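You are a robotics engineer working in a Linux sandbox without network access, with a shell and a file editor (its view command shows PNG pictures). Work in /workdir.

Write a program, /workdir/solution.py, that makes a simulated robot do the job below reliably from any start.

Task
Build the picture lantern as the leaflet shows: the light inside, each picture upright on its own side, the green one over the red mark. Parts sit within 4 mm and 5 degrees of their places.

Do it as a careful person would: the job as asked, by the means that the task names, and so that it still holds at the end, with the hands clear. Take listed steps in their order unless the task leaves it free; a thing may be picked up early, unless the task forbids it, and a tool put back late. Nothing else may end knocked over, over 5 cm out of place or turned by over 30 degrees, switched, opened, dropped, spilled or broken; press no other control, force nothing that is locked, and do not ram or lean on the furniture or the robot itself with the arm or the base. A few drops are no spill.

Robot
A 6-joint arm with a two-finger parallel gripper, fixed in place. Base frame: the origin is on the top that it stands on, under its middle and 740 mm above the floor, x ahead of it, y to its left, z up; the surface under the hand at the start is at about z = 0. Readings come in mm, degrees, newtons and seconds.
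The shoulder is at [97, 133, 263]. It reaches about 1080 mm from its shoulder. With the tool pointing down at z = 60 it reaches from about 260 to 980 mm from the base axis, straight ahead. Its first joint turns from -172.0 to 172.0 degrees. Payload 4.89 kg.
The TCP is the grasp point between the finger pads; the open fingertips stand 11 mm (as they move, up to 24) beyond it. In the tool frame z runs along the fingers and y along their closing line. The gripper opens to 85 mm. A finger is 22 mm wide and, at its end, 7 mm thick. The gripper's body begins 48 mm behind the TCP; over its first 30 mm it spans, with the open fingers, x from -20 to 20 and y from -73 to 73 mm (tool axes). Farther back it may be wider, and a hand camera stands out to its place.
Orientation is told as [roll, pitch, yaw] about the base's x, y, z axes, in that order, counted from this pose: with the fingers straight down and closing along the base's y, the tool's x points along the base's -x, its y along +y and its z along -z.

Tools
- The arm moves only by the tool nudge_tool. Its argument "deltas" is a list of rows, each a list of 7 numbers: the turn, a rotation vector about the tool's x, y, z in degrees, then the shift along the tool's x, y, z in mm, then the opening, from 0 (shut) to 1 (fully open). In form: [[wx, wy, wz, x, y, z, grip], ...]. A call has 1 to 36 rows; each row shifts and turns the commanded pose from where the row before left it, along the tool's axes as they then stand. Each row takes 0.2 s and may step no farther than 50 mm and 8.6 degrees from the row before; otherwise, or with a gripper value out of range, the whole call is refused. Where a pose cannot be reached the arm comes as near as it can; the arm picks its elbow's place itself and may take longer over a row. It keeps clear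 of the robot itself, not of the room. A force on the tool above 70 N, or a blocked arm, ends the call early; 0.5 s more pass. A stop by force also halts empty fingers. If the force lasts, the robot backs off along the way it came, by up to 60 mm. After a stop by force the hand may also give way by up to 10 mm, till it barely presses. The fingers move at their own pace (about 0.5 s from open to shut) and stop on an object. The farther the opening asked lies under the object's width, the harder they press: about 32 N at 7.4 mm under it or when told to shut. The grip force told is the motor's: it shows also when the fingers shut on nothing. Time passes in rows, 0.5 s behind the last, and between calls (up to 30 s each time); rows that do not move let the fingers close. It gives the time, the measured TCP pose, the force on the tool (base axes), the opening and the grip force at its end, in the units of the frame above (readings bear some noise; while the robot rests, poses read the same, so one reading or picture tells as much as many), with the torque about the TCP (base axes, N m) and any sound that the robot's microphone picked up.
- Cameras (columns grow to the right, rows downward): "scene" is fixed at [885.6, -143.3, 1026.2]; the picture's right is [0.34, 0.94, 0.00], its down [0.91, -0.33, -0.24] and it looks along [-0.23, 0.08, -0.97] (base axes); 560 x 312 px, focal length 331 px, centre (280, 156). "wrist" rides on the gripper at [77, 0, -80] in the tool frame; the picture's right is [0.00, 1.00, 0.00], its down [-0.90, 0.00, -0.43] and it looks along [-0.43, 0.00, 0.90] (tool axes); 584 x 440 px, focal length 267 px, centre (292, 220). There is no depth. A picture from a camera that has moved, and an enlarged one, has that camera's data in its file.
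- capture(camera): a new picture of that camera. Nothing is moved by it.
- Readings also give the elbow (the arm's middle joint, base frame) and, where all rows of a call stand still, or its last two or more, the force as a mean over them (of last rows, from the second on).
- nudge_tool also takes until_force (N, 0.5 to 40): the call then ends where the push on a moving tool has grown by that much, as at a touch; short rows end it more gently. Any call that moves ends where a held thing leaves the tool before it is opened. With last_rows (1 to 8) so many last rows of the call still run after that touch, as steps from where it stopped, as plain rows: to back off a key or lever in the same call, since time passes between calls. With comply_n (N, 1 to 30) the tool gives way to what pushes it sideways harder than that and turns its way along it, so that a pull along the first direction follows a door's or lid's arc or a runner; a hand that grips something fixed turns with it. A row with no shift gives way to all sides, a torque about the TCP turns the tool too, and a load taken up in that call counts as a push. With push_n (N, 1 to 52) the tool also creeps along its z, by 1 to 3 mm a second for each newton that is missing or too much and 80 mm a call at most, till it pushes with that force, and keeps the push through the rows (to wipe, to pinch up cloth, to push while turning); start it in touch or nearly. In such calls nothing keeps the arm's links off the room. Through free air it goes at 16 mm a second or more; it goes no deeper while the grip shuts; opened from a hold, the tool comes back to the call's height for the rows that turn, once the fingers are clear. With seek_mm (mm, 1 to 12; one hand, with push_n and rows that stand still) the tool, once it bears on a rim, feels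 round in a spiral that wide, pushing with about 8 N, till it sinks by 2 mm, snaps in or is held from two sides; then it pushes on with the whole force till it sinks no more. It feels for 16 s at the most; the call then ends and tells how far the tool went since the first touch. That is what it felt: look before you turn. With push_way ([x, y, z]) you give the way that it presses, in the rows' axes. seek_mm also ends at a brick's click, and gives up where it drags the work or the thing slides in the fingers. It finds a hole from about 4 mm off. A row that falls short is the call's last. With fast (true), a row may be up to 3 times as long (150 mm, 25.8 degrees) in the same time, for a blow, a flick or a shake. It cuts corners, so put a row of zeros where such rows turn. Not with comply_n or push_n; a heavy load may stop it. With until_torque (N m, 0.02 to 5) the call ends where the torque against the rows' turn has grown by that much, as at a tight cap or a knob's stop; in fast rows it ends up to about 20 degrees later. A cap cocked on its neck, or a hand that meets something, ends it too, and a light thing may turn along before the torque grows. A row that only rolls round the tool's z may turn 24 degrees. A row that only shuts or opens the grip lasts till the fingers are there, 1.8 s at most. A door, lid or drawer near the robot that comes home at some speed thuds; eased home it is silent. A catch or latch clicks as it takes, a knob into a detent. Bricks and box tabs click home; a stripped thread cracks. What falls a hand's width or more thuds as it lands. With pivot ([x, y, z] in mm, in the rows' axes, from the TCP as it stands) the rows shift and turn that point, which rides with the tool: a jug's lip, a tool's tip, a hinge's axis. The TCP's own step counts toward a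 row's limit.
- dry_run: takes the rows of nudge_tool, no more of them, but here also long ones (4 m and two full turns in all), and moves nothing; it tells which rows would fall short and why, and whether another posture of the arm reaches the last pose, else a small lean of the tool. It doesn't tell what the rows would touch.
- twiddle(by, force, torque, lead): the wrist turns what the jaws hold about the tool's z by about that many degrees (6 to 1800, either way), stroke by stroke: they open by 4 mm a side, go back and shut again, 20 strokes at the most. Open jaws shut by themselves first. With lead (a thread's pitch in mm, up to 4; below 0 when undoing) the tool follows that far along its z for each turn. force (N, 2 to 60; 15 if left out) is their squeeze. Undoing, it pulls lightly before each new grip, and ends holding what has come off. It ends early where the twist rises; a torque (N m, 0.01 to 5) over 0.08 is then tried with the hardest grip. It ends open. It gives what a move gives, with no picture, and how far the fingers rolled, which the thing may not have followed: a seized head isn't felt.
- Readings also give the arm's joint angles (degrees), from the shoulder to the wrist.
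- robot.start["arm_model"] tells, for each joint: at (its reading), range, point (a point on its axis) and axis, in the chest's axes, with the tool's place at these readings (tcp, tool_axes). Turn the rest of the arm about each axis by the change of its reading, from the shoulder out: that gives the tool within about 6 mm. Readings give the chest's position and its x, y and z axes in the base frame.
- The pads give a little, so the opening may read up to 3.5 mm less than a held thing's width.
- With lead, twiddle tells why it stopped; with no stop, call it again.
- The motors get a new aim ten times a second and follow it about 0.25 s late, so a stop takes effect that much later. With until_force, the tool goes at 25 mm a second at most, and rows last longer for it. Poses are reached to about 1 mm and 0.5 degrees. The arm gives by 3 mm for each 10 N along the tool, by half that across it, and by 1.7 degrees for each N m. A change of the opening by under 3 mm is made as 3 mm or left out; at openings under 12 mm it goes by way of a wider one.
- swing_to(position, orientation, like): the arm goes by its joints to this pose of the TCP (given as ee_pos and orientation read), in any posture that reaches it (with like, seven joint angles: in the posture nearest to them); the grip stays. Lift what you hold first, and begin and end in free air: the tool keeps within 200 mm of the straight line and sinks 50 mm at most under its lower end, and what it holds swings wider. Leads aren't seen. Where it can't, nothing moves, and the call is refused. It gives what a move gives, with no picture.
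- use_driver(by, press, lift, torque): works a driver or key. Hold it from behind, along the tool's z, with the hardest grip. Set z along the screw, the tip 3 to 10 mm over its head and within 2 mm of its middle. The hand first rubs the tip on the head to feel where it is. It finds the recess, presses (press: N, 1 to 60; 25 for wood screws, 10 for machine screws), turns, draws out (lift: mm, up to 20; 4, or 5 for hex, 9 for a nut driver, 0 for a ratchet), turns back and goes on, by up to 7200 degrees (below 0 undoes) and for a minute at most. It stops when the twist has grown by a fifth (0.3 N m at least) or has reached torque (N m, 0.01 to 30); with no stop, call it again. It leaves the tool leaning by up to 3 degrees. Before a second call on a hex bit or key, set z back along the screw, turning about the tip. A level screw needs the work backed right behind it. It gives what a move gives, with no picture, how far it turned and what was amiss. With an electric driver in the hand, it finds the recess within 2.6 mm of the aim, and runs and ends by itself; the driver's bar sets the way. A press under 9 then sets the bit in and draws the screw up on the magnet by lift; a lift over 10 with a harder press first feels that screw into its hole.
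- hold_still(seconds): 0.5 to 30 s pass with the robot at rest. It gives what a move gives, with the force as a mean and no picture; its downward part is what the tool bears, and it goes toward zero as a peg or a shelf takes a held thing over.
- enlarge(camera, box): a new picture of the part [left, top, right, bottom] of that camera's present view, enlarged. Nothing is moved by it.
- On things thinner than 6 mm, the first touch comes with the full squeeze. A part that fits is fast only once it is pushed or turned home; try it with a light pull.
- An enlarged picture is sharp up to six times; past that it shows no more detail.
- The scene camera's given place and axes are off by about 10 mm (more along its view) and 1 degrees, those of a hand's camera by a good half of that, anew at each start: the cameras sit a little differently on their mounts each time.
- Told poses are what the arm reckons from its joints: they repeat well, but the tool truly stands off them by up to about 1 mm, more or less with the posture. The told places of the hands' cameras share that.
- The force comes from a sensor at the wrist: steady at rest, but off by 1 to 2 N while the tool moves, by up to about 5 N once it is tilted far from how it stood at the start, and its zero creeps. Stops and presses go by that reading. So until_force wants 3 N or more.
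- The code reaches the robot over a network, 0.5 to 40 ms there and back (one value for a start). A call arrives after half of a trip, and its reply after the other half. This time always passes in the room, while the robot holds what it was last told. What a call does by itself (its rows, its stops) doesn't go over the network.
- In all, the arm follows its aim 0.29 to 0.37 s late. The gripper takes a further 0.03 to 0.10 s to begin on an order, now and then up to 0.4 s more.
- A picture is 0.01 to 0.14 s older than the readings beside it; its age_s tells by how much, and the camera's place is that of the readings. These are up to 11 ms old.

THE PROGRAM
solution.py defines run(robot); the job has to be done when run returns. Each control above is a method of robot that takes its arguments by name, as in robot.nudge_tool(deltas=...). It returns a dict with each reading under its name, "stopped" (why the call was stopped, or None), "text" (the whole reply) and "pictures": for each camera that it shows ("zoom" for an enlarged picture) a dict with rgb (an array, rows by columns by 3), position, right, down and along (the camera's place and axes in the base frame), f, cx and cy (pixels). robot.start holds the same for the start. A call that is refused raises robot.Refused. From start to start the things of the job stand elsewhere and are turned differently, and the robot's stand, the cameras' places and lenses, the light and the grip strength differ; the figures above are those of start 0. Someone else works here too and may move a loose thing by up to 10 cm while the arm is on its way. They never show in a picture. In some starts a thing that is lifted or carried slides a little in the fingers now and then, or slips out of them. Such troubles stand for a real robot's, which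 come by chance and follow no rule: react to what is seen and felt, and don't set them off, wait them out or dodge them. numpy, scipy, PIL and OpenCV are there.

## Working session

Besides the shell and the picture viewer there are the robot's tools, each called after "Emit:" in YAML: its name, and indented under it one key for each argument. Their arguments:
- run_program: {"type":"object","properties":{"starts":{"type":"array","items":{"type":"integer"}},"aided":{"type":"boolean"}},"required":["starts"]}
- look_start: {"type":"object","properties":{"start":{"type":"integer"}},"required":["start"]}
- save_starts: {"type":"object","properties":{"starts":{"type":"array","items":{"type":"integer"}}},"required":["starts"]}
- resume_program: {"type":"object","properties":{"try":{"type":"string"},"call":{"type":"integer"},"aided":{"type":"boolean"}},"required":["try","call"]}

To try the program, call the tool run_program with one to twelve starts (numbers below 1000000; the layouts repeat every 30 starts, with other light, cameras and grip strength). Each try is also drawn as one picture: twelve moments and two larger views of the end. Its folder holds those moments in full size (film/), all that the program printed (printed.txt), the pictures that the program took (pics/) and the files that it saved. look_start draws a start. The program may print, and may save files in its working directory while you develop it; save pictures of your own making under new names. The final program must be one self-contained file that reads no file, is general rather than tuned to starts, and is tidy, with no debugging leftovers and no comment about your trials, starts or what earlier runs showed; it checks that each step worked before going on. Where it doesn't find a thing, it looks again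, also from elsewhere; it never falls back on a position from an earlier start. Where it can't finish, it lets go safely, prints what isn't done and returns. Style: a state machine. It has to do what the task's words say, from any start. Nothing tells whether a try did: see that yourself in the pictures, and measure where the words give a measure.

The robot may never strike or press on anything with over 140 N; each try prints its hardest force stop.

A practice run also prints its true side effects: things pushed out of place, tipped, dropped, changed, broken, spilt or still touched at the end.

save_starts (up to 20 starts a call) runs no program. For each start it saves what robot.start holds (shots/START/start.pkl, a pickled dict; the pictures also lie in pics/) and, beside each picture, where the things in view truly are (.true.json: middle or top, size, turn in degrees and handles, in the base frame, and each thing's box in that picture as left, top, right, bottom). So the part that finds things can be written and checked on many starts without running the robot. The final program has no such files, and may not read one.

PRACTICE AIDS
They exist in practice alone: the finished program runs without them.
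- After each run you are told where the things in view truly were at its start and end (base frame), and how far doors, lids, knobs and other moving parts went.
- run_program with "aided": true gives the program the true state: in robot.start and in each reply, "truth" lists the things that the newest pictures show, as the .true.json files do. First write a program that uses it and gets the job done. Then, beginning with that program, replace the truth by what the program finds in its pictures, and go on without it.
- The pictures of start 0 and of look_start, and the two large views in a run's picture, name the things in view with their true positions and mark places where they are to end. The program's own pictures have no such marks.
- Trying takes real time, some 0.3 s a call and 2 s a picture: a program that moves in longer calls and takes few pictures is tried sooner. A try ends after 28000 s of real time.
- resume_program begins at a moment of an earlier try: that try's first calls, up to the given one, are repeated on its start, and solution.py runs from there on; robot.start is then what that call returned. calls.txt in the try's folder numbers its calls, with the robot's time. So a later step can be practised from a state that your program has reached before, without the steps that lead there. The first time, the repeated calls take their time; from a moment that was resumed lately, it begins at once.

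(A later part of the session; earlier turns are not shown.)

```bash
cd /workdir && cat src/c_vision.py
```

```text
# ------------------------------------------------------------------ vision

# Weights of red, green and blue in which a thing stands out from what lies around it.
DARK, BLACK, RED, GREY, WHITE, PALE = np.float32([(-1.5, 0, 0.75), (-0.5, -0.5, 0), (1, -1, 0), (-1, 0, 1), (0, 0, 1),
                                                  (0.1, 0.45, 0.45)])


def circle(radius, height, count=36):
    return np.array([at_height(radius * heading(angle), height) for angle in np.arange(count) * 360 / count])


def border(half_x, half_y, height, margin=0.0, count=4):
    """Points along a rectangle's sides, set out from them by the margin."""
    shares = np.linspace(-0.75, 0.75, count)
    return np.vstack([grid((-half_x - margin, half_x + margin), shares * half_y, (height,)),
                      grid(shares * half_x, (-half_y - margin, half_y + margin), (height,))])


def falling(profiles, blur):
    """How steeply half-pixel profiles fall, to the pixel."""
    return -2 * gaussian_filter1d(profiles, 2 * blur, axis=1, order=1, mode='nearest')


@dataclass
class Shape:
    """A convex body, with the tones that show its edges.

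    To be searched for, it needs inner points and, for each, as many outer ones from which it stands out in its tone.
    The lower edges of a sunk shape are not to be trusted. A grooved one is alike at both ends.
    """
    corners: np.ndarray
    edge_tones: tuple
    tone: np.ndarray = None
    inner: np.ndarray = None
    outer: np.ndarray = None
    contrast: float = 0.4
    dim: float = 9.0
    period: float = 90.0
    sunk: bool = False
    side_points: int = 1
    grooved: bool = False
    offset: tuple = (0, 0, 0)
    bulk: np.ndarray = None
    boxes: list = None
    lies: bool = False

    def __post_init__(self):
        if self.bulk is None:
            self.bulk = self.corners
        if self.boxes is None:
            self.boxes = [grid(*zip(self.bulk.min(0), self.bulk.max(0)))]

    @property
    def middle(self):
        return (self.bulk.min(0) + self.bulk.max(0)) / 2

    @property
    def rest(self):
        """How it is turned when it has fallen on the table."""
        return pose(roll=90 * self.lies)

    @property
    def twins(self):
        """The turns after which it is as before."""
        turns = [pose(yaw=yaw) for yaw in np.arange(0, 360, self.period)]
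        return turns + [pose(2 * self.middle, roll=180) @ turn for turn in turns if self.grooved]

    def above(self, height):
        """What shows of the shape when it stands this deep in something."""
        return replace(self, corners=np.maximum(self.corners, (-np.inf, -np.inf, height)), sunk=True)


@dataclass
class Match:
    """A fitted pose, the share of its outline that was in view, and the share of that which lay on an edge.

    The merit ranks it among others.
    """
    frame: np.ndarray
    seen: float
    support: float
    merit: float

    def holds(self, support=0.6, seen=0.4):
        return self.support >= support and self.seen >= seen


class View:
    """A picture with its camera and a mask of the pixels that nothing known hides."""

    def __init__(self, picture, mount=np.eye(4)):
        self.rgb = picture['rgb'].astype(np.float32)
        self.told = pose(picture['position'])
        axes = np.column_stack([picture[name] for name in ('right', 'down', 'along')])
        self.told[:3, :3] = Rotation.from_matrix(axes).as_matrix()
        self.camera = self.told @ mount
        self.focal = picture['f']
        self.centre = np.array([picture['cx'], picture['cy']]) - 0.5
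        self.free = np.pad(np.ones(np.subtract(self.rgb.shape[:2], 4), np.uint8), 2)

    def project(self, points, camera=None):
        local = carry(inverse(self.camera if camera is None else camera), points)
        return self.centre + self.focal * local[..., :2] / np.maximum(local[..., 2:], 1.0)

    def behind(self, solids):
        """The same view with these convex things masked."""
        other = copy.copy(self)
        other.free = self.free.copy()
        for solid in solids:
            hull = cv2.convexHull(np.int32(np.clip(self.project(solid), -30000, 30000)))
            cv2.fillConvexPoly(other.free, hull, 0)
        return other

    def pick(self, image, pixels):
        rows = np.clip(np.rint(pixels[..., 1]), 0, image.shape[0] - 1).astype(np.intp)
        columns = np.clip(np.rint(pixels[..., 0]), 0, image.shape[1] - 1).astype(np.intp)
        return image[rows, columns]

    def shows(self, points):
        return self.pick(self.free, self.project(points)) > 0

    def colours(self, points):
        """Logarithmic colours, whose differences don't depend on exposure or cast."""
        return np.log(self.pick(cv2.blur(self.rgb, (3, 3)), self.project(points)) + 8)

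    def scores(self, shape, frames):
        """From -1 to 1: how well the shape stands out at each of these poses."""
        image = np.log(cv2.blur(self.rgb, (3, 3)) + shape.dim) @ shape.tone
        image[self.free == 0] = np.nan
        scores = []
        for some in np.array_split(frames, 1 + len(frames) // 4000):
            inner, outer = (self.pick(image, self.project(carry_each(some, points)))
                            for points in (shape.inner, shape.outer))
            outer = np.fmax.reduce(outer.reshape(len(some), -1, len(shape.inner)), 1)
            votes = np.clip((inner - outer) / shape.contrast, -1, 1)
            scores.append(np.nansum(votes, 1) / np.maximum(np.isfinite(votes).sum(1), 0.7 * len(shape.inner)))
        return np.concatenate(scores)

    def search(self, shape, around, reach, step, yaws, count=3):
        """The best distinct poses of a standing shape within reach of a point, each with its score."""
        shifts = grid(span(reach, step), span(reach, step), (0,))
        shifts = shifts[np.linalg.norm(shifts, axis=1) <= reach + step / 2]
        moves = screws(np.hstack([shifts, 0 * shifts]))
        table = np.array([self.scores(shape, moves @ pose(around, yaw)) for yaw in yaws])
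        found = []
        for _ in range(count):
            near_best = np.argwhere(table >= table.max() - 0.02)
            turn, index = np.unravel_index(table.argmax(), table.shape)
            ties = near_best[np.linalg.norm(shifts[near_best[:, 1]] - shifts[index], axis=1) < 3 * step]
            yaw = np.mean(nearest(np.asarray(yaws)[ties[:, 0]], yaws[turn], shape.period))
            found.append((table.max(), pose(around + shifts[ties[:, 1]].mean(0), yaw)))
            table[:, np.linalg.norm(shifts - shifts[index], axis=1) < 4 * step] = -1
        return found

    def outline(self, shape, frame):
        """Points of the shape along its silhouette, with their outward directions in the picture."""
        pixels = self.project(carry(frame, shape.corners + shape.offset))
        ring = cv2.convexHull(np.float32(pixels), returnPoints=False).ravel()
        low = shape.corners[:, 2] < shape.corners[:, 2].min() + 0.1
        points, normals = [], []
        for first, second in zip(ring, np.roll(ring, -1)):
            side = pixels[second] - pixels[first]
            if (shape.sunk and low[first] and low[second]) or length(side) < 1:
                continue
            normal = np.array([side[1], -side[0]]) / length(side)
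            normal *= np.sign(normal @ (pixels[first] - pixels.mean(0)))
            count = int(np.clip(length(side) / 4, shape.side_points, 24))
            for share in 0.04 + 0.92 * (np.arange(count) + 0.5) / count:
                points.append(shape.corners[first] + share * (shape.corners[second] - shape.corners[first]))
                normals.append(normal)
        points, normals = np.reshape(points, (-1, 3)), np.reshape(normals, (-1, 2))
        if shape.grooved:
            aside = np.abs(points[:, :2]).min(1)
            points[aside < 1.7, :2] = np.clip(points[aside < 1.7, :2], -5, 5)
            plain = (aside < 1.7) | (aside > 4)
            points, normals = points[plain], normals[plain]
        return points + shape.offset, normals

    def trace(self, shape, frame, reach):
        """Looks across the silhouette, up to reach pixels, for the shape's edge."""
        points, normals = self.outline(shape, frame)
        pixels = self.project(carry(frame, points))
        offsets = span(reach + 8, 0.5)
        across = pixels[:, None] + normals[:, None] * offsets[:, None]
        along = (normals[:, ::-1] * (1, -1))[:, None]
        profile = np.mean([cv2.remap(self.rgb, np.float32(across + side * along), None, cv2.INTER_LINEAR,
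                                     borderMode=cv2.BORDER_REPLICATE) for side in (-1, 0, 1)], 0)
        tones = np.transpose(shape.edge_tones)
        fall = falling(profile @ tones, 1)
        relative = np.log(profile + shape.dim) @ tones
        sharpness = maximum_filter1d(falling(relative, 1) - falling(relative, 3.5), 7, axis=1)
        peaks = (fall >= np.roll(fall, 1, 1)) & (fall > np.roll(fall, -1, 1)) & (fall > 2) & (sharpness > 0.015)
        peaks &= ((np.abs(offsets) <= reach) & (self.pick(self.free, across) > 0))[..., None]
        merit = np.where(peaks, sharpness * np.exp(-(offsets[:, None] / reach) ** 2), 0)
        step, tone = merit.max(2).argmax(1), merit.max(1).argmax(1)
        before, peak, after = (fall[np.arange(len(points)), step + by, tone] for by in (-1, 0, 1))
        offset = offsets[step] + 0.25 * (before - after) / np.minimum(before - 2 * peak + after, -1e-6)
        shown = self.pick(self.free, pixels) > 0
        found = shown & peaks.any((1, 2))
        edge = pixels + normals * offset[:, None]
        facing = np.rint(np.arctan2(*normals.T) * 2 / np.pi).astype(int) % 4
        return Edges(self, points[found], edge[found], normals[found], facing[found],
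                     np.bincount(facing[shown], minlength=4), len(points))

    def scale_at(self, frame):
        """Pixels to the mm."""
        return self.focal / length(place_of(frame) - place_of(self.camera))


@dataclass
class Edges:
    """Points of a shape and the edge pixels found for them in one view.

    facing tells to which of the picture's four sides each is turned; shown counts the points in view by side.
    """
    view: View
    points: np.ndarray
    pixels: np.ndarray
    normals: np.ndarray
    facing: np.ndarray
    shown: np.ndarray
    total: int

    def misses(self, frame, camera=None):
        return ((self.view.project(carry(frame, self.points), camera) - self.pixels) * self.normals).sum(1)


def judge(traced, frame, slack):
    """The Match for a pose; the outline's short sides weigh about as much as its long ones."""
    shown = sum(edges.shown for edges in traced)
    facing = np.concatenate([edges.facing for edges in traced])
    misses = np.concatenate([edges.misses(frame) for edges in traced]) / slack
    weights = (np.minimum(shown, 8) / np.maximum(shown, 1))[facing] / max(np.minimum(shown, 8).sum(), 1)
    seen = shown.sum() / max(sum(edges.total for edges in traced), 1)
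    return Match(frame, seen, support=weights @ (np.abs(misses) < 1), merit=weights @ (1 / (1 + 4 * misses ** 2)))


def narrowing(first, last):
    """Search ranges that shrink from the first to the last."""
    return np.geomspace(max(first, last), last, 2 + int(np.log2(max(first / last, 1)) * 1.5))


def robust_solution(misses, values, reach):
    """The values, each of which is expected within 1 of zero, that leave the most misses small."""
    scale = max(0.6, reach / 4)
    steps = np.eye(len(values))
    for _ in range(6):
        miss = misses(values)
        slopes = np.column_stack([(misses(values + 1e-3 * step) - miss) / 1e-3 for step in steps])
        weighted = slopes.T / (scale ** 2 + miss ** 2) / 4
        values = values - np.linalg.solve(weighted @ slopes + steps, weighted @ miss + values)
    return values


def fit(sights, guess, spread, error, pivot=None):
    """Fits a pose to the edges in pairs of a view and a shape.

    spread gives the freedom of its three shifts and three turns about the pivot, error how far off
    the outline may lie at first.
    """
    pivot = guess if pivot is None else pivot
    spread, rest = np.asarray(spread, float), inverse(pivot) @ guess
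    free = np.eye(6)[spread > 0] * spread

    def frame_for(values):
        return pivot @ screw(values @ free) @ rest

    def misses(values):
        frame = frame_for(values)
        return np.concatenate([edges.misses(frame) for edges in traced])

    values = np.zeros(len(free))
    scale = max(view.scale_at(guess @ pose(shape.corners.mean(0))) for view, shape in sights)
    slack = max(1.5, 0.6 * scale)
    for reach in narrowing(error * scale, 1.6 * slack):
        traced = [view.trace(shape, frame_for(values), reach) for view, shape in sights]
        values = robust_solution(misses, values, reach)
    match = judge(traced, frame_for(values), slack)
    return replace(match, merit=match.merit - 0.01 * values @ values)


def best(matches):
    return max(matches, key=lambda match: match.merit)


def spot(view, shape, around, reach, step, spread, yaws=None, count=3):
    """The matches of a shape within reach of a point, the best first."""
    if yaws is None:
        yaws = np.arange(0, shape.period, np.degrees(1.5 * step / np.abs(shape.corners[:, :2]).max()))
    ranked = []
    for score, guess in view.search(shape, around, reach, step, yaws, count):
        if score > 0.5:
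            match = fit([(view, shape)], guess, spread, 1.5 * step)
            score = view.scores(shape, match.frame[None])[0]
            if score > 0.5 and match.holds(0.7):
                ranked.append((-score - match.support, len(ranked), match))
    return [match for *_, match in sorted(ranked)]


def standing_out(views, shape, frames):
    """The score of each pose in the views that show it best."""
    scores = np.sort([view.scores(shape, frames) for view in views], 0)[::-1]
    return np.average(scores, 0, (1, 1, 0.3)[:len(views)])


def hunt(views, shape, around, reach, rise):
    """A dozen poses, the best first, in which a fallen thing stands out in the views.

    They are bred from random poses within reach of a point, with their lowest corner up to rise above it.
    """
    random = np.random.default_rng(0)
    count = int((20000 + 2 * reach ** 2) * rise / 30)
    middle = pose(shape.middle)
    radius, side, lean, yaw, tilt, lift = random.random((6, count))
    zero = np.zeros(count)
    places = reach * np.sqrt(radius) * [np.cos(2 * np.pi * side), np.sin(2 * np.pi * side)]
    tilts = 95 * tilt ** (3 - 2 * lift) * [np.cos(2 * np.pi * lean), np.sin(2 * np.pi * lean)]
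    frames = (pose(around) @ screws(np.c_[places.T, zero, zero, zero, 360 * yaw])
              @ screws(np.c_[zero, zero, zero, tilts.T, zero]) @ shape.rest @ inverse(middle))
    frames[:, 2, 3] += around[2] + rise * lift ** 2 - carry_each(frames, shape.bulk)[..., 2].min(1)

    def rate(frames):
        sunk = np.maximum(0, -3 - carry_each(frames, shape.bulk)[..., 2].min(1))
        return standing_out(views, shape, frames) - sunk / 50

    scores = rate(frames)
    for kept, stride in zip(np.geomspace(600, 12, 20).astype(int), np.geomspace(8, 0.7, 20)):
        parents = frames[np.argsort(-scores)[:kept]]
        brood = 6000 // kept
        steps = stride * random.normal(size=(kept, brood, 6)) * (1, 1, 1, 1.3, 1.3, 1.3)
        steps *= random.random(steps.shape) < 0.6
        steps[:, 0] = 0
        children = np.repeat(parents, brood, 0) @ middle @ screws(steps.reshape(-1, 6)) @ inverse(middle)
        rated = rate(children)
        fittest = rated.reshape(kept, brood).argmax(1) + brood * np.arange(kept)
        frames, scores = children[fittest], rated[fittest]
    return list(frames[np.argsort(-scores)])


def calibrate(views, shape, frames):
    """How the camera sits on its mount, from several views of one thing that stands on the table.

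    frames holds the thing's pose as each view shows it. Gives the mount and the thing's Match.
    """
    free = np.diag([8, 8, 8, 1, 1, 1, 20, 20, 0, 0, 0, 5.0])
    free = free[free.any(1)]
    traced = [view.trace(shape, frame, 4) for view, frame in zip(views, frames)]

    def unpack(values):
        return screw((values @ free)[:6]), upright(frames[0]) @ screw((values @ free)[6:])

    def misses(values):
        mount, frame = unpack(values)
        return np.concatenate([edges.misses(frame, edges.view.told @ mount) for edges in traced])

    values = np.zeros(len(free))
    for reach in (40, 10, 4, 2.5):
        values = robust_solution(misses, values, reach)
        mount, frame = unpack(values)
        for view in views:
            view.camera = view.told @ mount
        if reach <= 10:
            traced = [view.trace(shape, frame, 4) for view in views]
    return mount, min((judge([edges], frame, 2) for edges in traced), key=lambda match: match.support)


class Eye:
    """The wrist camera."""

    def __init__(self, robot, arm):
        self.robot, self.arm = robot, arm
        self.whole = View(robot.start['pictures']['wrist'])
        self.seat = inverse(arm.pose) @ self.whole.told
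        self.mount = np.eye(4)
        self.doubt = 14.0

    def align(self, tools, views):
        """Takes out the level shift between the told places of tool and camera; the newest view comes last."""
        turns = np.vstack([np.hstack([tool[:2, :2], np.eye(2)]) for tool in tools])
        misses = np.concatenate([(view.told - tool @ self.seat)[:2, 3] for tool, view in zip(tools, views)])
        self.arm.shift_zero(at_height(np.linalg.lstsq(turns, misses, rcond=None)[0][2:], 0))
        self.seat = inverse(self.arm.pose) @ views[-1].told

    def viewpoint(self, target, yaw, distance, pitch=0.0, slant=15.0):
        """The tool pose from which the camera sees the target this far off, clear of the fingers."""
        tool = hand_pose((0, 0, 0), yaw, pitch)
        sight = distance * np.array([-np.sin(np.radians(slant)), 0, np.cos(np.radians(slant))])
        return shifted(tool, target - carry(tool, place_of(self.seat) + sight))

    def lined_up(self, tool, target, slant):
        """The tool pose, moved level and square to its closing line until the camera sees the target at this slant."""
        normal = tool[:3, :3] @ (np.cos(np.radians(slant)), 0, np.sin(np.radians(slant)))
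        way = np.cross(tool[:3, 1], Z)
        return shifted(tool, way * (normal @ (target - carry(tool, place_of(self.seat)))) / (normal @ way))

    def look(self, points=None, room=20.0):
        """A new view with the hand masked; it is enlarged on the points, with room around them, if any are given."""
        if points is None:
            picture = self.robot.capture(camera='wrist')['pictures']['wrist']
        else:
            points = np.reshape(points, (-1, 1, 3)) + room * np.vstack([np.eye(3), -np.eye(3)])
            pixels = self.whole.project(points.reshape(-1, 3), self.arm.pose @ self.seat @ self.mount)
            full = np.array(self.whole.rgb.shape[1::-1])
            low, high = np.clip(pixels.min(0), 0, full), np.clip(pixels.max(0), 0, full)
            size = full * np.clip(np.max((high - low) / full), 0.25, 1)
            corner = np.clip((low + high - size) / 2, 0, full - size)
            box = [int(v) for v in (*corner, *(corner + size))]
            picture = self.robot.enlarge(camera='wrist', box=box)['pictures']['zoom']
        hand = hand_solids(self.arm.opening, self.doubt)
        return View(picture, self.mount).behind(carry(self.arm.pose, solid) for solid in hand)
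```

```bash
cd /workdir && cat src/d_things.py src/e_plan.py
```

```text
# ------------------------------------------------------------------ things
# Each thing's frame lies under its middle, at its foot.

def rounded_square(half, radius, heights):
    corner = [(half - radius) * (X + Y) + radius * heading(angle) for angle in (0, 45, 90)]
    return np.vstack([carry(pose(Z * height, yaw), corner) for height in heights for yaw in (0, 90, 180, 270)])


def post_pairs():
    """Points in a post with points around it, and points in its grooves with points on either side of these."""
    shaft = np.array([at_height(8 * heading(137.5 * step), 6 + 4 * step) for step in range(28)])
    ends = grid((-7, 7), (-7, 7), (4, 116))
    beyond = np.sign(ends[:, 2:] - 60) * Z

    def faces(depth, aside):
        return [carry(pose(yaw=yaw), grid((depth,), (aside,), np.arange(8, 120, 8))) for yaw in (0, 90, 180, 270)]

    around = [shaft * (2.5, 2.5, 1), shaft * (4, 4, 1), ends + 12 * beyond, ends + 24 * beyond]
    return np.vstack([shaft, shaft, ends, ends, *faces(9.5, 0)]), np.vstack(around + faces(10, 5.5) + around + faces(10, -5.5))


def panel_pairs():
    """Points on a picture's background, and points beside it, on its motif and on the band along its foot."""
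    sides, top = grid((-1, 1), (0,), (26, 44, 62, 80)), grid((-30, -15, 15, 30), (0,), (90,))
    band, motif = grid(np.linspace(-33, 33, 6), (0,), (6,)), grid((-2, 2), (0,), (47, 51))
    pairs = [(grid((-32, 32), (0,), (22, 25, 28)), band + Z * rise) for rise in (-2, 3)]
    pairs.append((grid((-31, 31), (0,), (24, 80)), motif))
    for margin in (2.5, 7):
        pairs += [(sides * (39 - margin, 1, 1), sides * (39 + margin, 1, 1)), (top - Z * margin, top + Z * margin)]
    return map(np.vstack, zip(*pairs))


def tray_boxes():
    """The tray's floor, rim, post holders and picture slots."""
    return ([block(130, 100, 0, TRAY_FLOOR)]
            + [block(130, 1.5, 0, 9.5) + side * 98.5 * Y for side in (-1, 1)]
            + [block(1.5, 100, 0, 9.5) + side * 128.5 * X for side in (-1, 1)]
            + [carry(holder, block(14, 14, 0, 18)) for holder in POST_HOLDERS]
            + [carry(slot, block(43, 5, 0, 14)) for slot in PANEL_SLOTS])


TABLE = block(2000, 2000, -500, 0)
TRAY_FLOOR = 4.0
POST_HOLDERS = [pose((x, y, TRAY_FLOOR)) for x in (-95, -37) for y in (-45, 45)]
PANEL_SLOTS = [pose((66, y, TRAY_FLOOR)) for y in (-69, -23, 23, 69)]
RED_MARK = grid((-10, 0, 10), (-59,), (26,))
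BOARD = pose((0, -20.5, 136), roll=59.3)
BOARD_CORNERS = carry(BOARD, grid((-210, 210), (-150, 150), (0,)))

LEAFLET = Shape(BOARD_CORNERS, (WHITE,), WHITE, carry(BOARD, border(210, 150, 0, -14, 10)),
                carry(BOARD, border(210, 150, 0, 18, 10)), contrast=0.3, period=360,
                bulk=np.vstack([BOARD_CORNERS, grid((-210, 210), (97,), (0,))]),
                boxes=[carry(BOARD, block(210, 150, -10, 0))])
BASE = Shape(rounded_square(63, 4, (0, 26)), (GREY,), DARK, border(63, 63, 26, -8), border(63, 63, 14, 13),
             contrast=0.8, sunk=True, bulk=block(63, 63, 0, 26))
TRAY = Shape(block(130, 100, 0, 9.5), (GREY,), GREY, border(130, 100, 6, -10, 6), border(130, 100, 4, 12, 6),
             contrast=0.3, period=180, sunk=True, boxes=tray_boxes())
LIGHT = Shape(np.vstack([circle(25, 2), circle(25, 16.3), circle(21.3, 20)]), (WHITE, GREY), WHITE,
              circle(15, 22, 12), circle(36, 10, 12), contrast=0.3, period=15,
              bulk=np.vstack([circle(27, 0, 8), circle(25, 24, 8)]))
LIGHT_TOP = replace(LIGHT, corners=np.vstack([circle(24.6, 17.5), circle(21.3, 22)]))
ROOF = Shape(block(66, 66, 8, 11.5), (RED,), RED, border(66, 66, 16, -10), border(66, 66, 10, 10), contrast=0.7,
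             bulk=np.vstack([block(66, 66, 0, 12), grid((-12, 12), (-12, 12), (60,))]))
POST = Shape(np.vstack([block(10, 10, 3, 117), block(9, 9, 0, 120)]), (BLACK,), BLACK, *post_pairs(),
             contrast=0.4, dim=70, grooved=True, bulk=block(10, 10, 0, 120), lies=True)
PANEL = Shape(block(39, 1.5, 0, 90), (WHITE, GREY, 0.5 * BLACK), PALE, *panel_pairs(), contrast=0.2, period=180,
              side_points=6, boxes=[block(39, 3.5, 0, 90)], lies=True)


@dataclass(frozen=True, eq=False)
class Grasp:
    """A way to take a part."""
    local: np.ndarray  # the tool's pose in the part's frame
    width: float  # of the part between the fingers
    opening: float  # to take it and to let it go
    cost: float
    makeshift: bool = False  # meant for a fallen part
    grounded: bool = False  # the fingertips go down to what the part lies on


def top_grasps(height, width, opening, period, pitches=(0,), cost=0.0):
    return [Grasp(hand_pose(Z * height, yaw, pitch), width, opening, cost + abs(pitch) / 3)
            for yaw in np.arange(0, 360, period) for pitch in pitches]


def side_grasps(heights, width, opening, yaws, bites):
    """Grasps whose fingertips come from one side and reach beyond the part's middle by the bite."""
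    grasps = []
    for height, yaw, side, slant, bite in itertools.product(heights, yaws, (-1, 1), range(30, 151, 15), bites):
        tool = hand_pose((0, 0, 0), 0, side * slant)
        tip = carry(tool, grid((-11, 11), (0,), (fingertip_reach(width),)))
        tool = shifted(tool, (-side * (bite + (side * tip[:, 0]).min()), 0, height - tip[:, 2].mean()))
        cost = 10 + abs(height - heights[0]) / 30 + abs(bite - bites[0]) + 4 * (yaw % 90 > 0)
        grasps.append(Grasp(pose(yaw=yaw) @ tool, width, opening, cost, makeshift=True, grounded=True))
    return grasps


def rim_grasps():
    """Grasps that take a picture by its faces, anywhere near its rim."""
    tips = [tip for tip in grid((-28, 0, 28), (0,), (11, 45, 79)) if length(tip - 45 * Z) > 0]
    return [Grasp(pose(tip) @ hand_pose((0, 0, 0), yaw, pitch) @ pose(-fingertip_reach(3) * Z), 3, 16, 12, True)
            for tip in tips for yaw in (0, 180) for pitch in range(0, 360, 30)]


@dataclass(frozen=True, eq=False)
class Kind:
    """How a kind of part is taken and seated."""
    grasps: list
    entry: float  # how far it goes into its seat
    slant: float  # of the camera's line to the base, past the held part
    give: tuple  # how well its pose between the fingers is known: three shifts and three turns in the tool frame
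    fall: float = 0.0  # how far it may be left to slide down its seat, where a makeshift grasp can't follow


LIGHTS = Kind(top_grasps(30, 50, 72, 15), entry=7, slant=7, give=(1.5, 0.3, 2, 0.3, 0.5, 0))
POSTS = Kind(top_grasps(106, 20, 40, 90) + side_grasps((98, 114, 82, 60, 38, 22, 6), 20, 36, range(0, 360, 30), (8, 2)),
             entry=20, slant=7, give=(1.2, 0.1, 2, 0.1, 0.5, 0.1), fall=8)
PICTURES = Kind(top_grasps(81, 3, 16, 180, (0, 10, -10, 20, -20, 40, -40)) + top_grasps(96, 3, 16, 180, (0, 15, -15), 4)
                + side_grasps((69, 75, *range(63, 8, -6)), 78, FULL_OPENING, (90, 270), (0.5,)) + rim_grasps(),
                entry=100, slant=9, give=(0.3, 0.2, 4, 0.2, 0.2, 0.2), fall=62)
ROOFS = Kind(top_grasps(63, 24, 52, 90), entry=8, slant=-11, give=(1.5, 0.3, 2, 0.5, 1, 4))

# Each picture's side of the base, whose red mark is towards -y; its hue; the tone of its background.
SIDES = {'blue': (180, (-1, 0, 1), GREY), 'orange': (-90, (2, -1, -1), PALE), 'yellow': (90, (1, 1, -2), PALE),
         'green': (0, (-1, 2, -1), PALE)}


def marked_side(view, frame):
    """The base's pose, turned so that the red mark is on its own side, or None if no mark shows."""
    turned = [frame @ pose(yaw=yaw) for yaw in (0, 90, 180, 270)]
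    redness = [np.mean(view.colours(carry(each, RED_MARK)) @ RED) for each in turned]
    return turned[int(np.argmax(redness))] if max(redness) > np.median(redness) + 0.4 else None


def against_tray(view, frame, points):
    """The colours at points over the tray, compared with its own."""
    return view.colours(carry(frame, points)) - np.median(view.colours(carry(frame, TRAY.inner)), 0)


def bears_posts(view, frame):
    shafts = np.vstack([carry(holder, grid((0,), (0,), (60, 85, 110))) for holder in POST_HOLDERS])
    return np.mean(against_tray(view, frame, shafts).max(1) < -0.4) > 0.7


def slots_by_colour(view, frame):
    """The tray's slot for each picture, or None if the colours don't tell."""
    face = grid(span(24, 6), (0,), np.arange(40, 80, 5))
    tints = np.array([against_tray(view, frame, carry(slot, face)).mean(0) for slot in PANEL_SLOTS])
    tints -= tints.mean(1, keepdims=True)
    hues = np.array([hue for _, hue, _ in SIDES.values()], float)
    likeness = hues @ tints.T / np.outer(np.linalg.norm(hues, axis=1), np.linalg.norm(tints, axis=1) + 0.05)
    pictures, slots = linear_sum_assignment(likeness, maximize=True)
    return [PANEL_SLOTS[slot] for slot in slots] if likeness[pictures, slots].min() > 0.4 else None


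def bare_spots(view, around):
    """Places where the view shows nothing but table, as it mostly does around the base."""
    table = np.median(view.colours(around + circle(115, 0)) @ GREY)
    spots = around + grid(span(350, 30), span(350, 30), (0,))
    points = spots[:, None] + np.vstack([circle(radius, 0) for radius in (10, 25, 40, 55, 70)])
    bare = view.shows(points) & (np.abs(view.colours(points) @ GREY - table) < 0.25)
    return list(spots[bare.mean(1) > 0.98])


class Thing:
    """Something with a shape; its pose, once known, is kept relative to what bears it."""

    def __init__(self, name, shape):
        self.name, self.shape = name, shape
        self.local = self.bearer = None

    @property
    def frame(self):
        return self.local if self.bearer is None else self.bearer.frame @ self.local

    @property
    def solid(self):
        return carry(self.frame, self.shape.bulk)

    def put(self, frame, bearer=None):
        self.bearer = bearer
        self.local = frame if bearer is None else inverse(bearer.frame) @ frame


class Part(Thing):
    """A part of the lantern, with its seat on the base."""

    def __init__(self, name, kind, shape, seat):
        super().__init__(name, shape)
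        self.kind, self.seat = kind, seat
        self.origin = None  # the pose that it was last taken or missed from
        self.lost_at = None  # where to look for it first
        self.searches = 0  # since the hand last got over it

    def showing(self, frame):
        """What shows of it where it rests at this pose."""
        if self.kind is LIGHTS:
            return LIGHT_TOP
        return self.shape.above(20) if self.shape.lies and tilt_of(frame) < 15 else self.shape

    def seats(self):
        return [self.seat @ twin for twin in self.shape.twins]


class Scene:
    """What is known of the things on the table. The parts are listed in the order of the leaflet's steps."""

    def __init__(self):
        self.leaflet, self.base, self.tray = Thing('leaflet', LEAFLET), Thing('base', BASE), Thing('tray', TRAY)
        self.light = Part('light', LIGHTS, LIGHT, pose(Z * 26))
        self.posts = [Part('post %d' % number, POSTS, POST, pose((x, y, 6)))
                      for number, (x, y) in enumerate(grid((-45, 45), (45, -45)), 1)]
        self.pictures = [Part('%s picture' % colour, PICTURES, replace(PANEL, tone=tone),
                              pose(Z * 26, side) @ pose(-45 * Y)) for colour, (side, _, tone) in SIDES.items()]
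        self.roof = Part('roof', ROOFS, ROOF, pose(Z * 118))
        self.parts = [self.light, *self.posts, *self.pictures, self.roof]

    def known(self, *but):
        things = [self.leaflet, self.base, self.tray] + self.parts
        return [thing for thing in things if thing.local is not None and thing not in but]

    def hiding(self, view, *but):
        """The view with all known things masked but these and the tray."""
        return view.behind(thing.solid for thing in self.known(self.tray, *but))

    def around(self, view, part):
        """The view with all masked that may hide the part; a post doesn't stand out from the base."""
        return self.hiding(view, part, None if part.kind is POSTS else self.base)

    def obstacles(self, *but):
        return np.vstack([[TABLE]] + [carry(thing.frame, thing.shape.boxes) for thing in self.known(*but)])

    def sits(self, part, frame):
        """Whether the part is in its place at this pose."""
        middle = pose(part.shape.middle)
        offs = [unscrew(inverse(self.base.frame @ seat @ middle) @ frame @ middle) for seat in part.seats()]
        turn = slice(3, 5 if part.kind is LIGHTS else 6)
        return any(length(off[:3]) < 3.8 and length(off[turn]) < 4.5 for off in offs)


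# ---------------------------------------------------------------- planning

def slant_of(tool):
    return 180 - tilt_of(tool)


def way_out(tool):
    """The steepest way up that keeps the open fingers beside what lies between them."""
    return unit(Z - tool[:3, 1] * tool[2, 1])


class Planner:
    """Chooses grasps, seats and ways that are within reach and keep the hand clear of the known things."""

    MOST_SLANT = 65.0
    RESTING_SLANT = 40.0
    HOVER = 175.0
    MARGIN = 2.0
    HANDY = 640.0  # the distance from the robot at which the hand can lean every way
    SPARE = 7.0  # of a part's fall, for what the grasp may turn out other than planned
    SWEEP = np.array([0, 12, 28, 50, 80.0])

    def __init__(self, arm, scene):
        self.arm, self.scene = arm, scene

    def clear_height(self, *goals):
        """The TCP's height at which the hand, with what it holds, passes over all but the leaflet."""
        held = [part for part in self.scene.parts if part.bearer is self.arm]
        top = max([126] + [thing.solid[:, 2].max() for thing in self.scene.known(self.scene.leaflet, *held)])
        points = np.vstack([*hand_boxes(10)] + [carry(part.local, part.shape.bulk) for part in held])
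        return top + 24 - min((points @ tool[2, :3]).min() for tool in (self.arm.aim, *goals))

    def route(self, goal):
        return self.arm.route(goal, self.clear_height(goal))

    def hover(self, tool):
        """The pose from which the hand goes straight down to this one."""
        return shifted(tool, way_out(tool) * max(self.HOVER - tool[2, 3], 55))

    def passable(self, *goals):
        """Whether the arm can go by way of these poses, past the leaflet."""
        arm, leaflet = self.arm, self.scene.leaflet
        poses = [step for start, goal in zip((arm.aim,) + goals, goals) for step in arm.path(start, goal, 300)]
        boxes = np.vstack([arm.boxes(tool, 40) for tool in poses])
        return gap(boxes, carry(leaflet.frame, LEAFLET.boxes)) > 2 and arm.reaches(*goals)

    def usable(self, tool):
        arm = self.arm
        return slant_of(tool) < self.MOST_SLANT and arm.twist(tool) < arm.MOST_TWIST and arm.overreach(tool) < 15

    def effort(self, tool):
        return self.arm.twist(tool) / 60 + (slant_of(tool) / 35) ** 2

    def clearance(self, part, grasp, tool, up, lowest):
        """How far the hand stays from all but the part, open or shut, from a height over this pose upwards."""
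        opened = self.arm.boxes(tool, grasp.opening) + (lowest + self.SWEEP)[:, None, None, None] * up
        shut = self.arm.boxes(tool, grasp.width) + lowest * up
        return gap(np.vstack([*opened, shut]), self.scene.obstacles(part))

    def picks(self, part, frame, grasps):
        """The grasps that can take the part at this pose, each with its cost."""
        for grasp in grasps:
            tool = frame @ grasp.local
            if not self.usable(tool) or abs(tool[2, 1]) > 0.75:
                continue
            own = gap(carry(grasp.local, hand_boxes(grasp.opening)), np.array(part.shape.boxes))
            room = self.clearance(part, grasp, tool, way_out(tool), 4 * grasp.grounded)
            if min(own, room) > self.MARGIN if grasp.makeshift else room > -2:
                yield grasp.cost + self.effort(tool) + max(0, 12 - room) / 2, grasp

    def stop(self, part, grasp, tool):
        """How far over this pose the hand has to stop so as to touch nothing."""
        stop = 0.0
        while grasp.makeshift and stop <= part.kind.fall:
            lack = self.MARGIN - self.clearance(part, grasp, tool, Z, stop)
            if lack < 0:
                break
            stop += max(lack, 2.5)
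        return stop

    def seats(self, part, grasp, in_hand=None):
        """The turns in which the part can be seated, the best first, each with its cost and the height to stop at."""
        base, options = self.scene.base.frame, []
        fall = part.kind.fall - self.SPARE * (grasp.makeshift and in_hand is None)
        for seat in part.seats():
            tool = base @ seat @ (grasp.local if in_hand is None else inverse(in_hand))
            stop = self.stop(part, grasp, tool) if self.usable(tool) else np.inf
            if stop <= fall:
                outward = tool[:3, 0] @ (place_of(tool) - place_of(base)) > 1
                aside = outward if part.kind is POSTS else part.kind is PICTURES and seat[0, :2] @ part.seat[0, :2] < 0
                options.append((self.effort(tool) + 5 * (aside and not grasp.makeshift) + stop / 10, seat, stop))
        return sorted(options, key=lambda option: option[0])

    def way_to_seat(self, seat, stop, in_hand):
        tool = shifted(self.scene.base.frame @ seat @ inverse(in_hand), Z * stop)
        return [shifted(tool, Z * (120 - stop)), tool]

    def grasp(self, part, failed):
        """The best grasp within reach; one with which the part can go straight to its seat comes first."""
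        options = []
        for cost, grasp in self.picks(part, part.frame, part.kind.grasps):
            cost += sum(8 / (1 + length(unscrew(inverse(other.local) @ grasp.local)) / 20) for other in failed)
            options.append((cost + 25 * grasp.makeshift, grasp, []))
            for more, seat, stop in self.seats(part, grasp) if grasp.makeshift else ():
                options.append((cost + more, grasp, self.way_to_seat(seat, stop, inverse(grasp.local))))
        for _, grasp, onward in sorted(options, key=lambda option: option[0]):
            tool = part.frame @ grasp.local
            if self.passable(*self.route(self.hover(tool)), tool, self.arm.drawn_in(shifted(tool, Z * 125)), *onward):
                return grasp
        return None

    def seat(self, part, grasp):
        """The turn in which to seat the held part, or None."""
        for _, seat, stop in self.seats(part, grasp, part.local):
            over, tool = self.way_to_seat(seat, stop, part.local)
            if self.passable(*self.route(over), tool):
                return seat
        return None

    def over_seat(self, part):
        """Two poses from which the camera has a good view of the seated part."""
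        usual = part.kind.grasps[0]
        tools = [self.scene.base.frame @ seat @ usual.local for _, seat, _ in self.seats(part, usual)[:2]]
        return [lifted(tool, self.clear_height(tool)) for tool in tools]

    def resting_place(self, part, grasp, spots):
        """Where to lay the held part down so that it can then be taken to its seat: its pose and the tool's.

        Where the hand can't lean far enough, the part is only tipped, so that it falls flat when it is let go.
        """
        onward = [each for each in part.kind.grasps if each.grounded and self.seats(part, each)]
        options = []
        for spot, turn, twin in itertools.product(spots, span(150, 30), part.shape.twins):
            frame = pose(spot, bearing(spot) + 90 + turn) @ part.shape.rest @ pose(-part.shape.middle) @ twin
            frame = shifted(frame, -Z * carry(frame, part.shape.bulk)[:, 2].min())
            tool = frame @ inverse(part.local)
            tip = max(0.0, slant_of(tool) - self.RESTING_SLANT)
            if tip > 55:
                continue
            tool = screw(np.r_[0, 0, 0, tip * heading(bearing(tool[:3, 2]) + 90)]) @ tool
            corners = carry(tool @ part.local, part.shape.bulk)
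            lowest = corners[:, 2].argmin()
            tool = shifted(tool, at_height(carry(frame, part.shape.bulk[lowest]), 0) - corners[lowest])
            if self.usable(tool):
                far = length(spot - self.arm.place) + 2 * abs(length(spot) - self.HANDY)
                options.append((self.effort(tool) + abs(turn) / 60 + tip / 15 + far / 100, frame, tool))
        for _, frame, tool in sorted(options, key=lambda option: option[0]):
            if (self.clearance(part, grasp, tool, Z, 15) > 5 and any(self.picks(part, frame, onward))
                    and self.passable(*self.route(tool))):
                return frame, tool
        raise Trouble('there is no room to lay it down')
```

```bash
cd /workdir && sed -n 1,300p src/f_task.py
```

```text
# ----------------------------------------------------------- state machine

class State(Enum):
    FIND_LEAFLET = auto()
    MOVE_LEAFLET = auto()
    FIND_BASE = auto()
    CALIBRATE = auto()
    SURVEY = auto()
    CHOOSE = auto()
    SEARCH = auto()
    APPROACH = auto()
    GRASP = auto()
    CARRY = auto()
    SEAT = auto()
    CHECK = auto()
    LAY_DOWN = auto()
    RECOVER = auto()
    RETURN_LEAFLET = auto()
    GIVE_UP = auto()
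    DONE = auto()


OVER_LEAFLET = 430.0
SHOULDER_SWEEP = 250.0
ON_TABLE = (20, 20, 0, 0, 0, 10)
SEAT_AIMS = [0 * X, 0 * X, 1.5 * X, -1.5 * X, 1.5 * Y, -1.5 * Y, 3 * X, -3 * X]


class Builder:
    """Each state is a method that does its step, checks it and names the next state."""

    def __init__(self, robot):
        self.robot = robot
        self.arm = Arm(robot)
        self.eye = Eye(robot, self.arm)
        self.scene = Scene()
        self.plan = Planner(self.arm, self.scene)
        self.leaflet_shift = np.zeros(3)
        self.part = None  # the one being worked on
        self.grip = None  # the Grasp chosen for it
        self.taken = None  # its pose in the hand when the fingers shut
        self.goal = None  # the tool's pose to take it or to seat it
        self.stop = 0.0  # how far over its seat it is let go
        self.failed = []  # grasps that did not get hold of it
        self.bare_spots = []
        self.visits, self.troubles = Counter(), Counter()

    def run(self):
        state = State.FIND_LEAFLET
        while state is not State.DONE:
            self.visits[state, self.part] += 1
            try:
                if self.visits[state, self.part] > 30:
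                    raise Trouble('there is no headway')
                state = getattr(self, state.name.lower())()
            except (Trouble, self.robot.Refused) as trouble:
                state = self.after_trouble(state, trouble)
        self.report()

    def after_trouble(self, state, trouble):
        print('%s%s: %s' % (state.name, ' (%s)' % self.part.name if self.part else '', trouble))
        self.troubles[state, self.part] += 1
        if self.troubles[state, self.part] >= (len(SEAT_AIMS) if self.part else 4):
            return State.DONE if state in (State.GIVE_UP, State.RETURN_LEAFLET) else State.GIVE_UP
        return State.RECOVER if self.part and state is not State.GIVE_UP else state

    def report(self):
        missing = [part.name for part in self.scene.parts if part.bearer is not self.scene.base]
        if length(self.leaflet_shift) > 25:
            missing.append('leaflet back in its place')
        print('Not done: %s.' % ', '.join(missing) if missing else 'The lantern is built.')

    # ---- the leaflet, which may stand where the shoulder has to swing

    def find_leaflet(self):
        self.arm.rise(OVER_LEAFLET)
        for view in self.first_views():
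            for match in spot(view, LEAFLET, 500 * X, 600, 20, (30, 30, 20, 2, 2, 10))[:1]:
                if self.face_leaflet(upright(match.frame)):
                    return State.MOVE_LEAFLET
        raise Trouble('the leaflet was not found')

    def first_views(self):
        yield View(self.robot.capture(camera='scene')['pictures']['scene'])
        for turn in (120, 40, -40, -120):
            self.arm.move(hand_pose(self.arm.place, self.arm.swing(self.arm.aim) + turn))
            yield self.eye.look()

    def face_leaflet(self, frame):
        """Looks at the leaflet from its front and notes its pose; tells whether it was there."""
        self.arm.travel(hand_pose(carry(frame, (90, -90, OVER_LEAFLET)), yaw_of(frame) + 90, 5), OVER_LEAFLET)
        spread = (20, 20, self.eye.doubt, 1, 1, 10)
        for match in spot(self.eye.look(), LEAFLET, place_of(frame), 140, 10, spread, yaw_of(frame) + span(30, 4)):
            self.scene.leaflet.put(upright(match.frame))
            return True
        return False

    def slide_leaflet(self, by):
        """Takes the leaflet by its top edge and draws it over the table."""
        arm, leaflet = self.arm, self.scene.leaflet
        board = leaflet.frame @ BOARD
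        up = board[:3, 1]
        grip = hand_pose(carry(board, (100, 156, -1.5)), yaw_of(leaflet.frame), roll=-30)
        arm.asked_opening = 60
        arm.move(shifted(grip, Z * 110), shifted(grip, up * 50))
        start = arm.place
        try:
            if arm.feel(-50 * up, 8, speed=25):
                raise Trouble('the fingers struck the leaflet')
            arm.set_opening(0)
            if not 1 < arm.opening < 8:
                raise Trouble('the leaflet is not between the fingers')
            arm.move(shifted(arm.aim, Z), shifted(arm.aim, Z + by), shifted(arm.aim, by), speed=60)
        finally:
            moved = at_height(arm.place - start + 50 * up, 0) * (arm.asked_opening == 0)
            self.leaflet_shift += moved
            leaflet.put(shifted(leaflet.frame, moved))
            arm.set_opening(60)
            arm.move(shifted(arm.aim, up * 60), shifted(arm.aim, up * 60 + Z * 110))
            arm.asked_opening = FULL_OPENING

    def move_leaflet(self):
        frame = self.scene.leaflet.frame
        upper_part = carry(frame @ BOARD, grid(np.linspace(-210, 210, 15), (70, 110, 150), (0,))) - self.arm.shoulder
        away = heading(yaw_of(frame) + 15)
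        for distance in range(0, 200, 10):
            if np.linalg.norm((upper_part + distance * away)[:, :2], axis=1).min() > SHOULDER_SWEEP:
                break
        if distance <= (20 if self.leaflet_shift.any() else 0):
            return State.FIND_BASE
        self.slide_leaflet((distance + 10) * away)
        return State.MOVE_LEAFLET if self.face_leaflet(self.scene.leaflet.frame) else State.FIND_LEAFLET

    def return_leaflet(self):
        self.part = None
        if length(self.leaflet_shift) <= 10:
            return State.DONE
        if not self.face_leaflet(self.scene.leaflet.frame):
            raise Trouble('the leaflet was not found')
        self.slide_leaflet(-self.leaflet_shift)
        return State.RETURN_LEAFLET

    # ---- finding things

    def lookouts(self):
        """Goes to one high viewpoint after another in front of the leaflet, and gives the view from each."""
        leaflet = self.scene.leaflet
        desk = shifted(leaflet.frame, -self.leaflet_shift)
        for along, ahead, turn in ((0, 300, -90), (60, 380, 90), (-200, 330, -90), (250, 280, -90)):
            target = carry(desk, (along, -ahead, 0))
            for distance in (620, 520):
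                tool = self.eye.viewpoint(target, yaw_of(desk) + turn, distance, pitch=-4 if turn < 0 else 15)
                if self.arm.reaches(*self.arm.route(tool, OVER_LEAFLET)):
                    self.arm.travel(tool, OVER_LEAFLET)
                    yield target, self.eye.look().behind([leaflet.solid])
                    break

    def find_base(self):
        for target, view in self.lookouts():
            for match in spot(view, BASE, target, 500, 10, ON_TABLE):
                frame = marked_side(view, match.frame)
                if frame is not None:
                    self.scene.base.put(frame)
                    return State.CALIBRATE
        raise Trouble('the base was not found')

    def calibrate(self):
        """Finds how the wrist camera truly sits, from views of the base."""
        base, tools, views, frames = self.scene.base, [], [], []
        first = nearest(yaw_of(base.frame), self.arm.swing(hand_pose(place_of(base.frame), 0)) - 90, 90)
        for turn, aside, height in ((90, 90, 280), (0, 0, 180), (90, -55, 180), (180, 0, 180)):
            over = pose(place_of(base.frame), first + turn)
            self.arm.travel(hand_pose(carry(over, (35, aside, height)), first + turn), self.plan.HOVER)
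            tools.append(self.arm.pose)
            views.append(self.eye.look(base.solid, 25))
            matches = [match for error in span(self.eye.doubt, 10)
                       for match in spot(views[-1], BASE, place_of(over) + error * Z, 40, 5, (20, 20, 10, 1, 1, 10),
                                         yaw_of(base.frame) + span(8, 4), count=1)]
            if not matches:
                return State.FIND_BASE
            frames.append(best(matches).frame)
        mount, match = calibrate(views, BASE, frames)
        frame = marked_side(views[1], match.frame)
        if frame is None or not match.holds():
            return State.FIND_BASE
        self.eye.align(tools, views)
        self.eye.mount, self.eye.doubt = mount, 1.0
        base.put(frame)
        return State.SURVEY

    def survey(self):
        scene = self.scene
        for target, view in self.lookouts():
            if scene.tray.local is None:
                self.find_tray(view, target)
            for part in (scene.roof, scene.light):
                if part.local is None:
                    part.put(self.find_standing(part, view, target, 700))
            if all(part.local is not None for part in scene.parts):
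                return State.CHOOSE
        raise Trouble('not all parts were found')

    def find_tray(self, view, around):
        """Finds the tray that bears the posts, and which picture stands in which of its slots."""
        scene = self.scene
        frames = [match.frame @ pose(yaw=turn) for match in spot(view, TRAY, around, 600, 10, ON_TABLE, count=4)
                  for turn in (0, 180)]
        for frame in [frame for frame in frames if bears_posts(view, frame)][:1]:
            view = self.eye.look(carry(frame, block(130, 100, 0, 100)), 10)
            frame = fit([(view, TRAY)], frame, ON_TABLE, 5).frame
            slots = slots_by_colour(view, frame)
            if slots:
                scene.tray.put(frame)
                for part, place in zip(scene.posts + scene.pictures, POST_HOLDERS + slots):
                    part.put(frame @ place, scene.tray)

    def find_standing(self, part, view, around, reach):
        """The pose of the light or the roof where it stands on the table or on a tray, or None."""
        light = part.kind is LIGHTS
        matches = spot(self.scene.hiding(view, part), part.showing(np.eye(4)), at_height(around, 2), reach,
                       6 if light else 10, (20, 20, 2, 0, 0, 0 if light else 10), count=10)
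        return next((match.frame for match in matches if match.holds(0.8, 0.6)), None)

    def track(self, thing, view):
        """Notes where the base or the tray now stands; tells whether it was found."""
        scene = self.scene
        posts = scene.posts if thing is scene.base and self.part.kind in (PICTURES, ROOFS) else []

        def refit(frame, error, support):
            before = thing.frame
            thing.put(frame)
            sights = [(scene.hiding(view, thing, scene.base), thing.shape)]
            sights += [(scene.hiding(view, post), replace(POST.above(20), offset=place_of(post.seat)))
                       for post in posts]
            match = fit(sights, frame, (5, 5, 0, 0, 0, 2), error)
            thing.put(match.frame if match.holds(support, 0.08) else before)
            return match.holds(support, 0.08)

        if refit(thing.frame, 4, 0.45 if posts else 0.55):
            return True
        view = self.eye.look()
        found = view.search(thing.shape, place_of(thing.frame), 130, 6, yaw_of(thing.frame) + span(40, 4))
        return any(refit(frame, 10, 0.7) for _, frame in found)

    def search(self):
        """Looks for a part that is not where it was: over the whole table, then from three sides, then closely."""
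        part, scene = self.part, self.scene
        self.arm.asked_opening = FULL_OPENING
        self.forget()
        target, view = next(self.lookouts(), (None, None))
        if view is None:
            raise Trouble('the table can not be overlooked')
        for thing in (scene.base, scene.tray):
            before = thing.frame
            if self.track(thing, view) and length(place_of(thing.frame) - place_of(before)) < 5:
                thing.put(before)
        self.bare_spots = bare_spots(scene.hiding(view), place_of(scene.base.frame))
        frame = None if part.shape.lies else self.find_standing(part, view, target, 700)
        areas = [(part.lost_at, 250, 30), (place_of(scene.base.frame), 100, 130),
                 (place_of(part.origin), 250, 30), (target, 300, 30)]
        turn, part.searches = part.searches % len(areas), part.searches + 1
        if turn == 1 and self.seen_in_place():
            return State.CHOOSE
        if frame is None or turn % 2:
            around, reach, rise = areas[turn]
            frame = self.locate(at_height(around, 0), reach, rise).frame
        foot = max(0, carry(frame, part.shape.bulk)[:, 2].min() - 15)
        match = self.locate(at_height(carry(frame, part.shape.middle), foot), 30, 30, frame)
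        if not match.holds(0.45 if part.kind is POSTS else 0.55, 0.3):
            raise Trouble('it was not found')
        if scene.sits(part, match.frame):
            part.put(scene.base.frame @ part.seat, scene.base)
            return State.CHOOSE
        part.put(max((match.frame @ twin for twin in part.shape.twins), key=lambda frame: frame[2, 2]))
        return State.APPROACH

    def forget(self):
        """Gives up the part's pose, and notes where to look for it."""
        part = self.part
        if part.local is not None:
            if part.bearer is not self.arm:
                part.origin = part.frame
            back = place_of(part.origin) - place_of(part.frame)
            part.lost_at = place_of(part.frame) + back * 50 / max(length(back[:2]), 100)
            part.put(None)

    def views_of(self, target, reach):
        """Views from three sides of what lies within reach of the target."""
        arm, views = self.arm, []
        for turn in (-110, 0, 110)[::1 if arm.angles(arm.aim)[0] < arm.swing(arm.aim) else -1]:
            for distance in 260 + reach + np.array([0, 100, 200]):
                tool = self.eye.viewpoint(target, arm.swing(hand_pose(target, 0)) + turn, distance, slant=17)
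                route = self.plan.route(arm.drawn_in(tool))
                if self.plan.passable(*route):
                    arm.move(*route)
                    views.append(self.scene.around(self.eye.look(target, reach + 65), self.part))
                    break
        if len(views) < 2:
```

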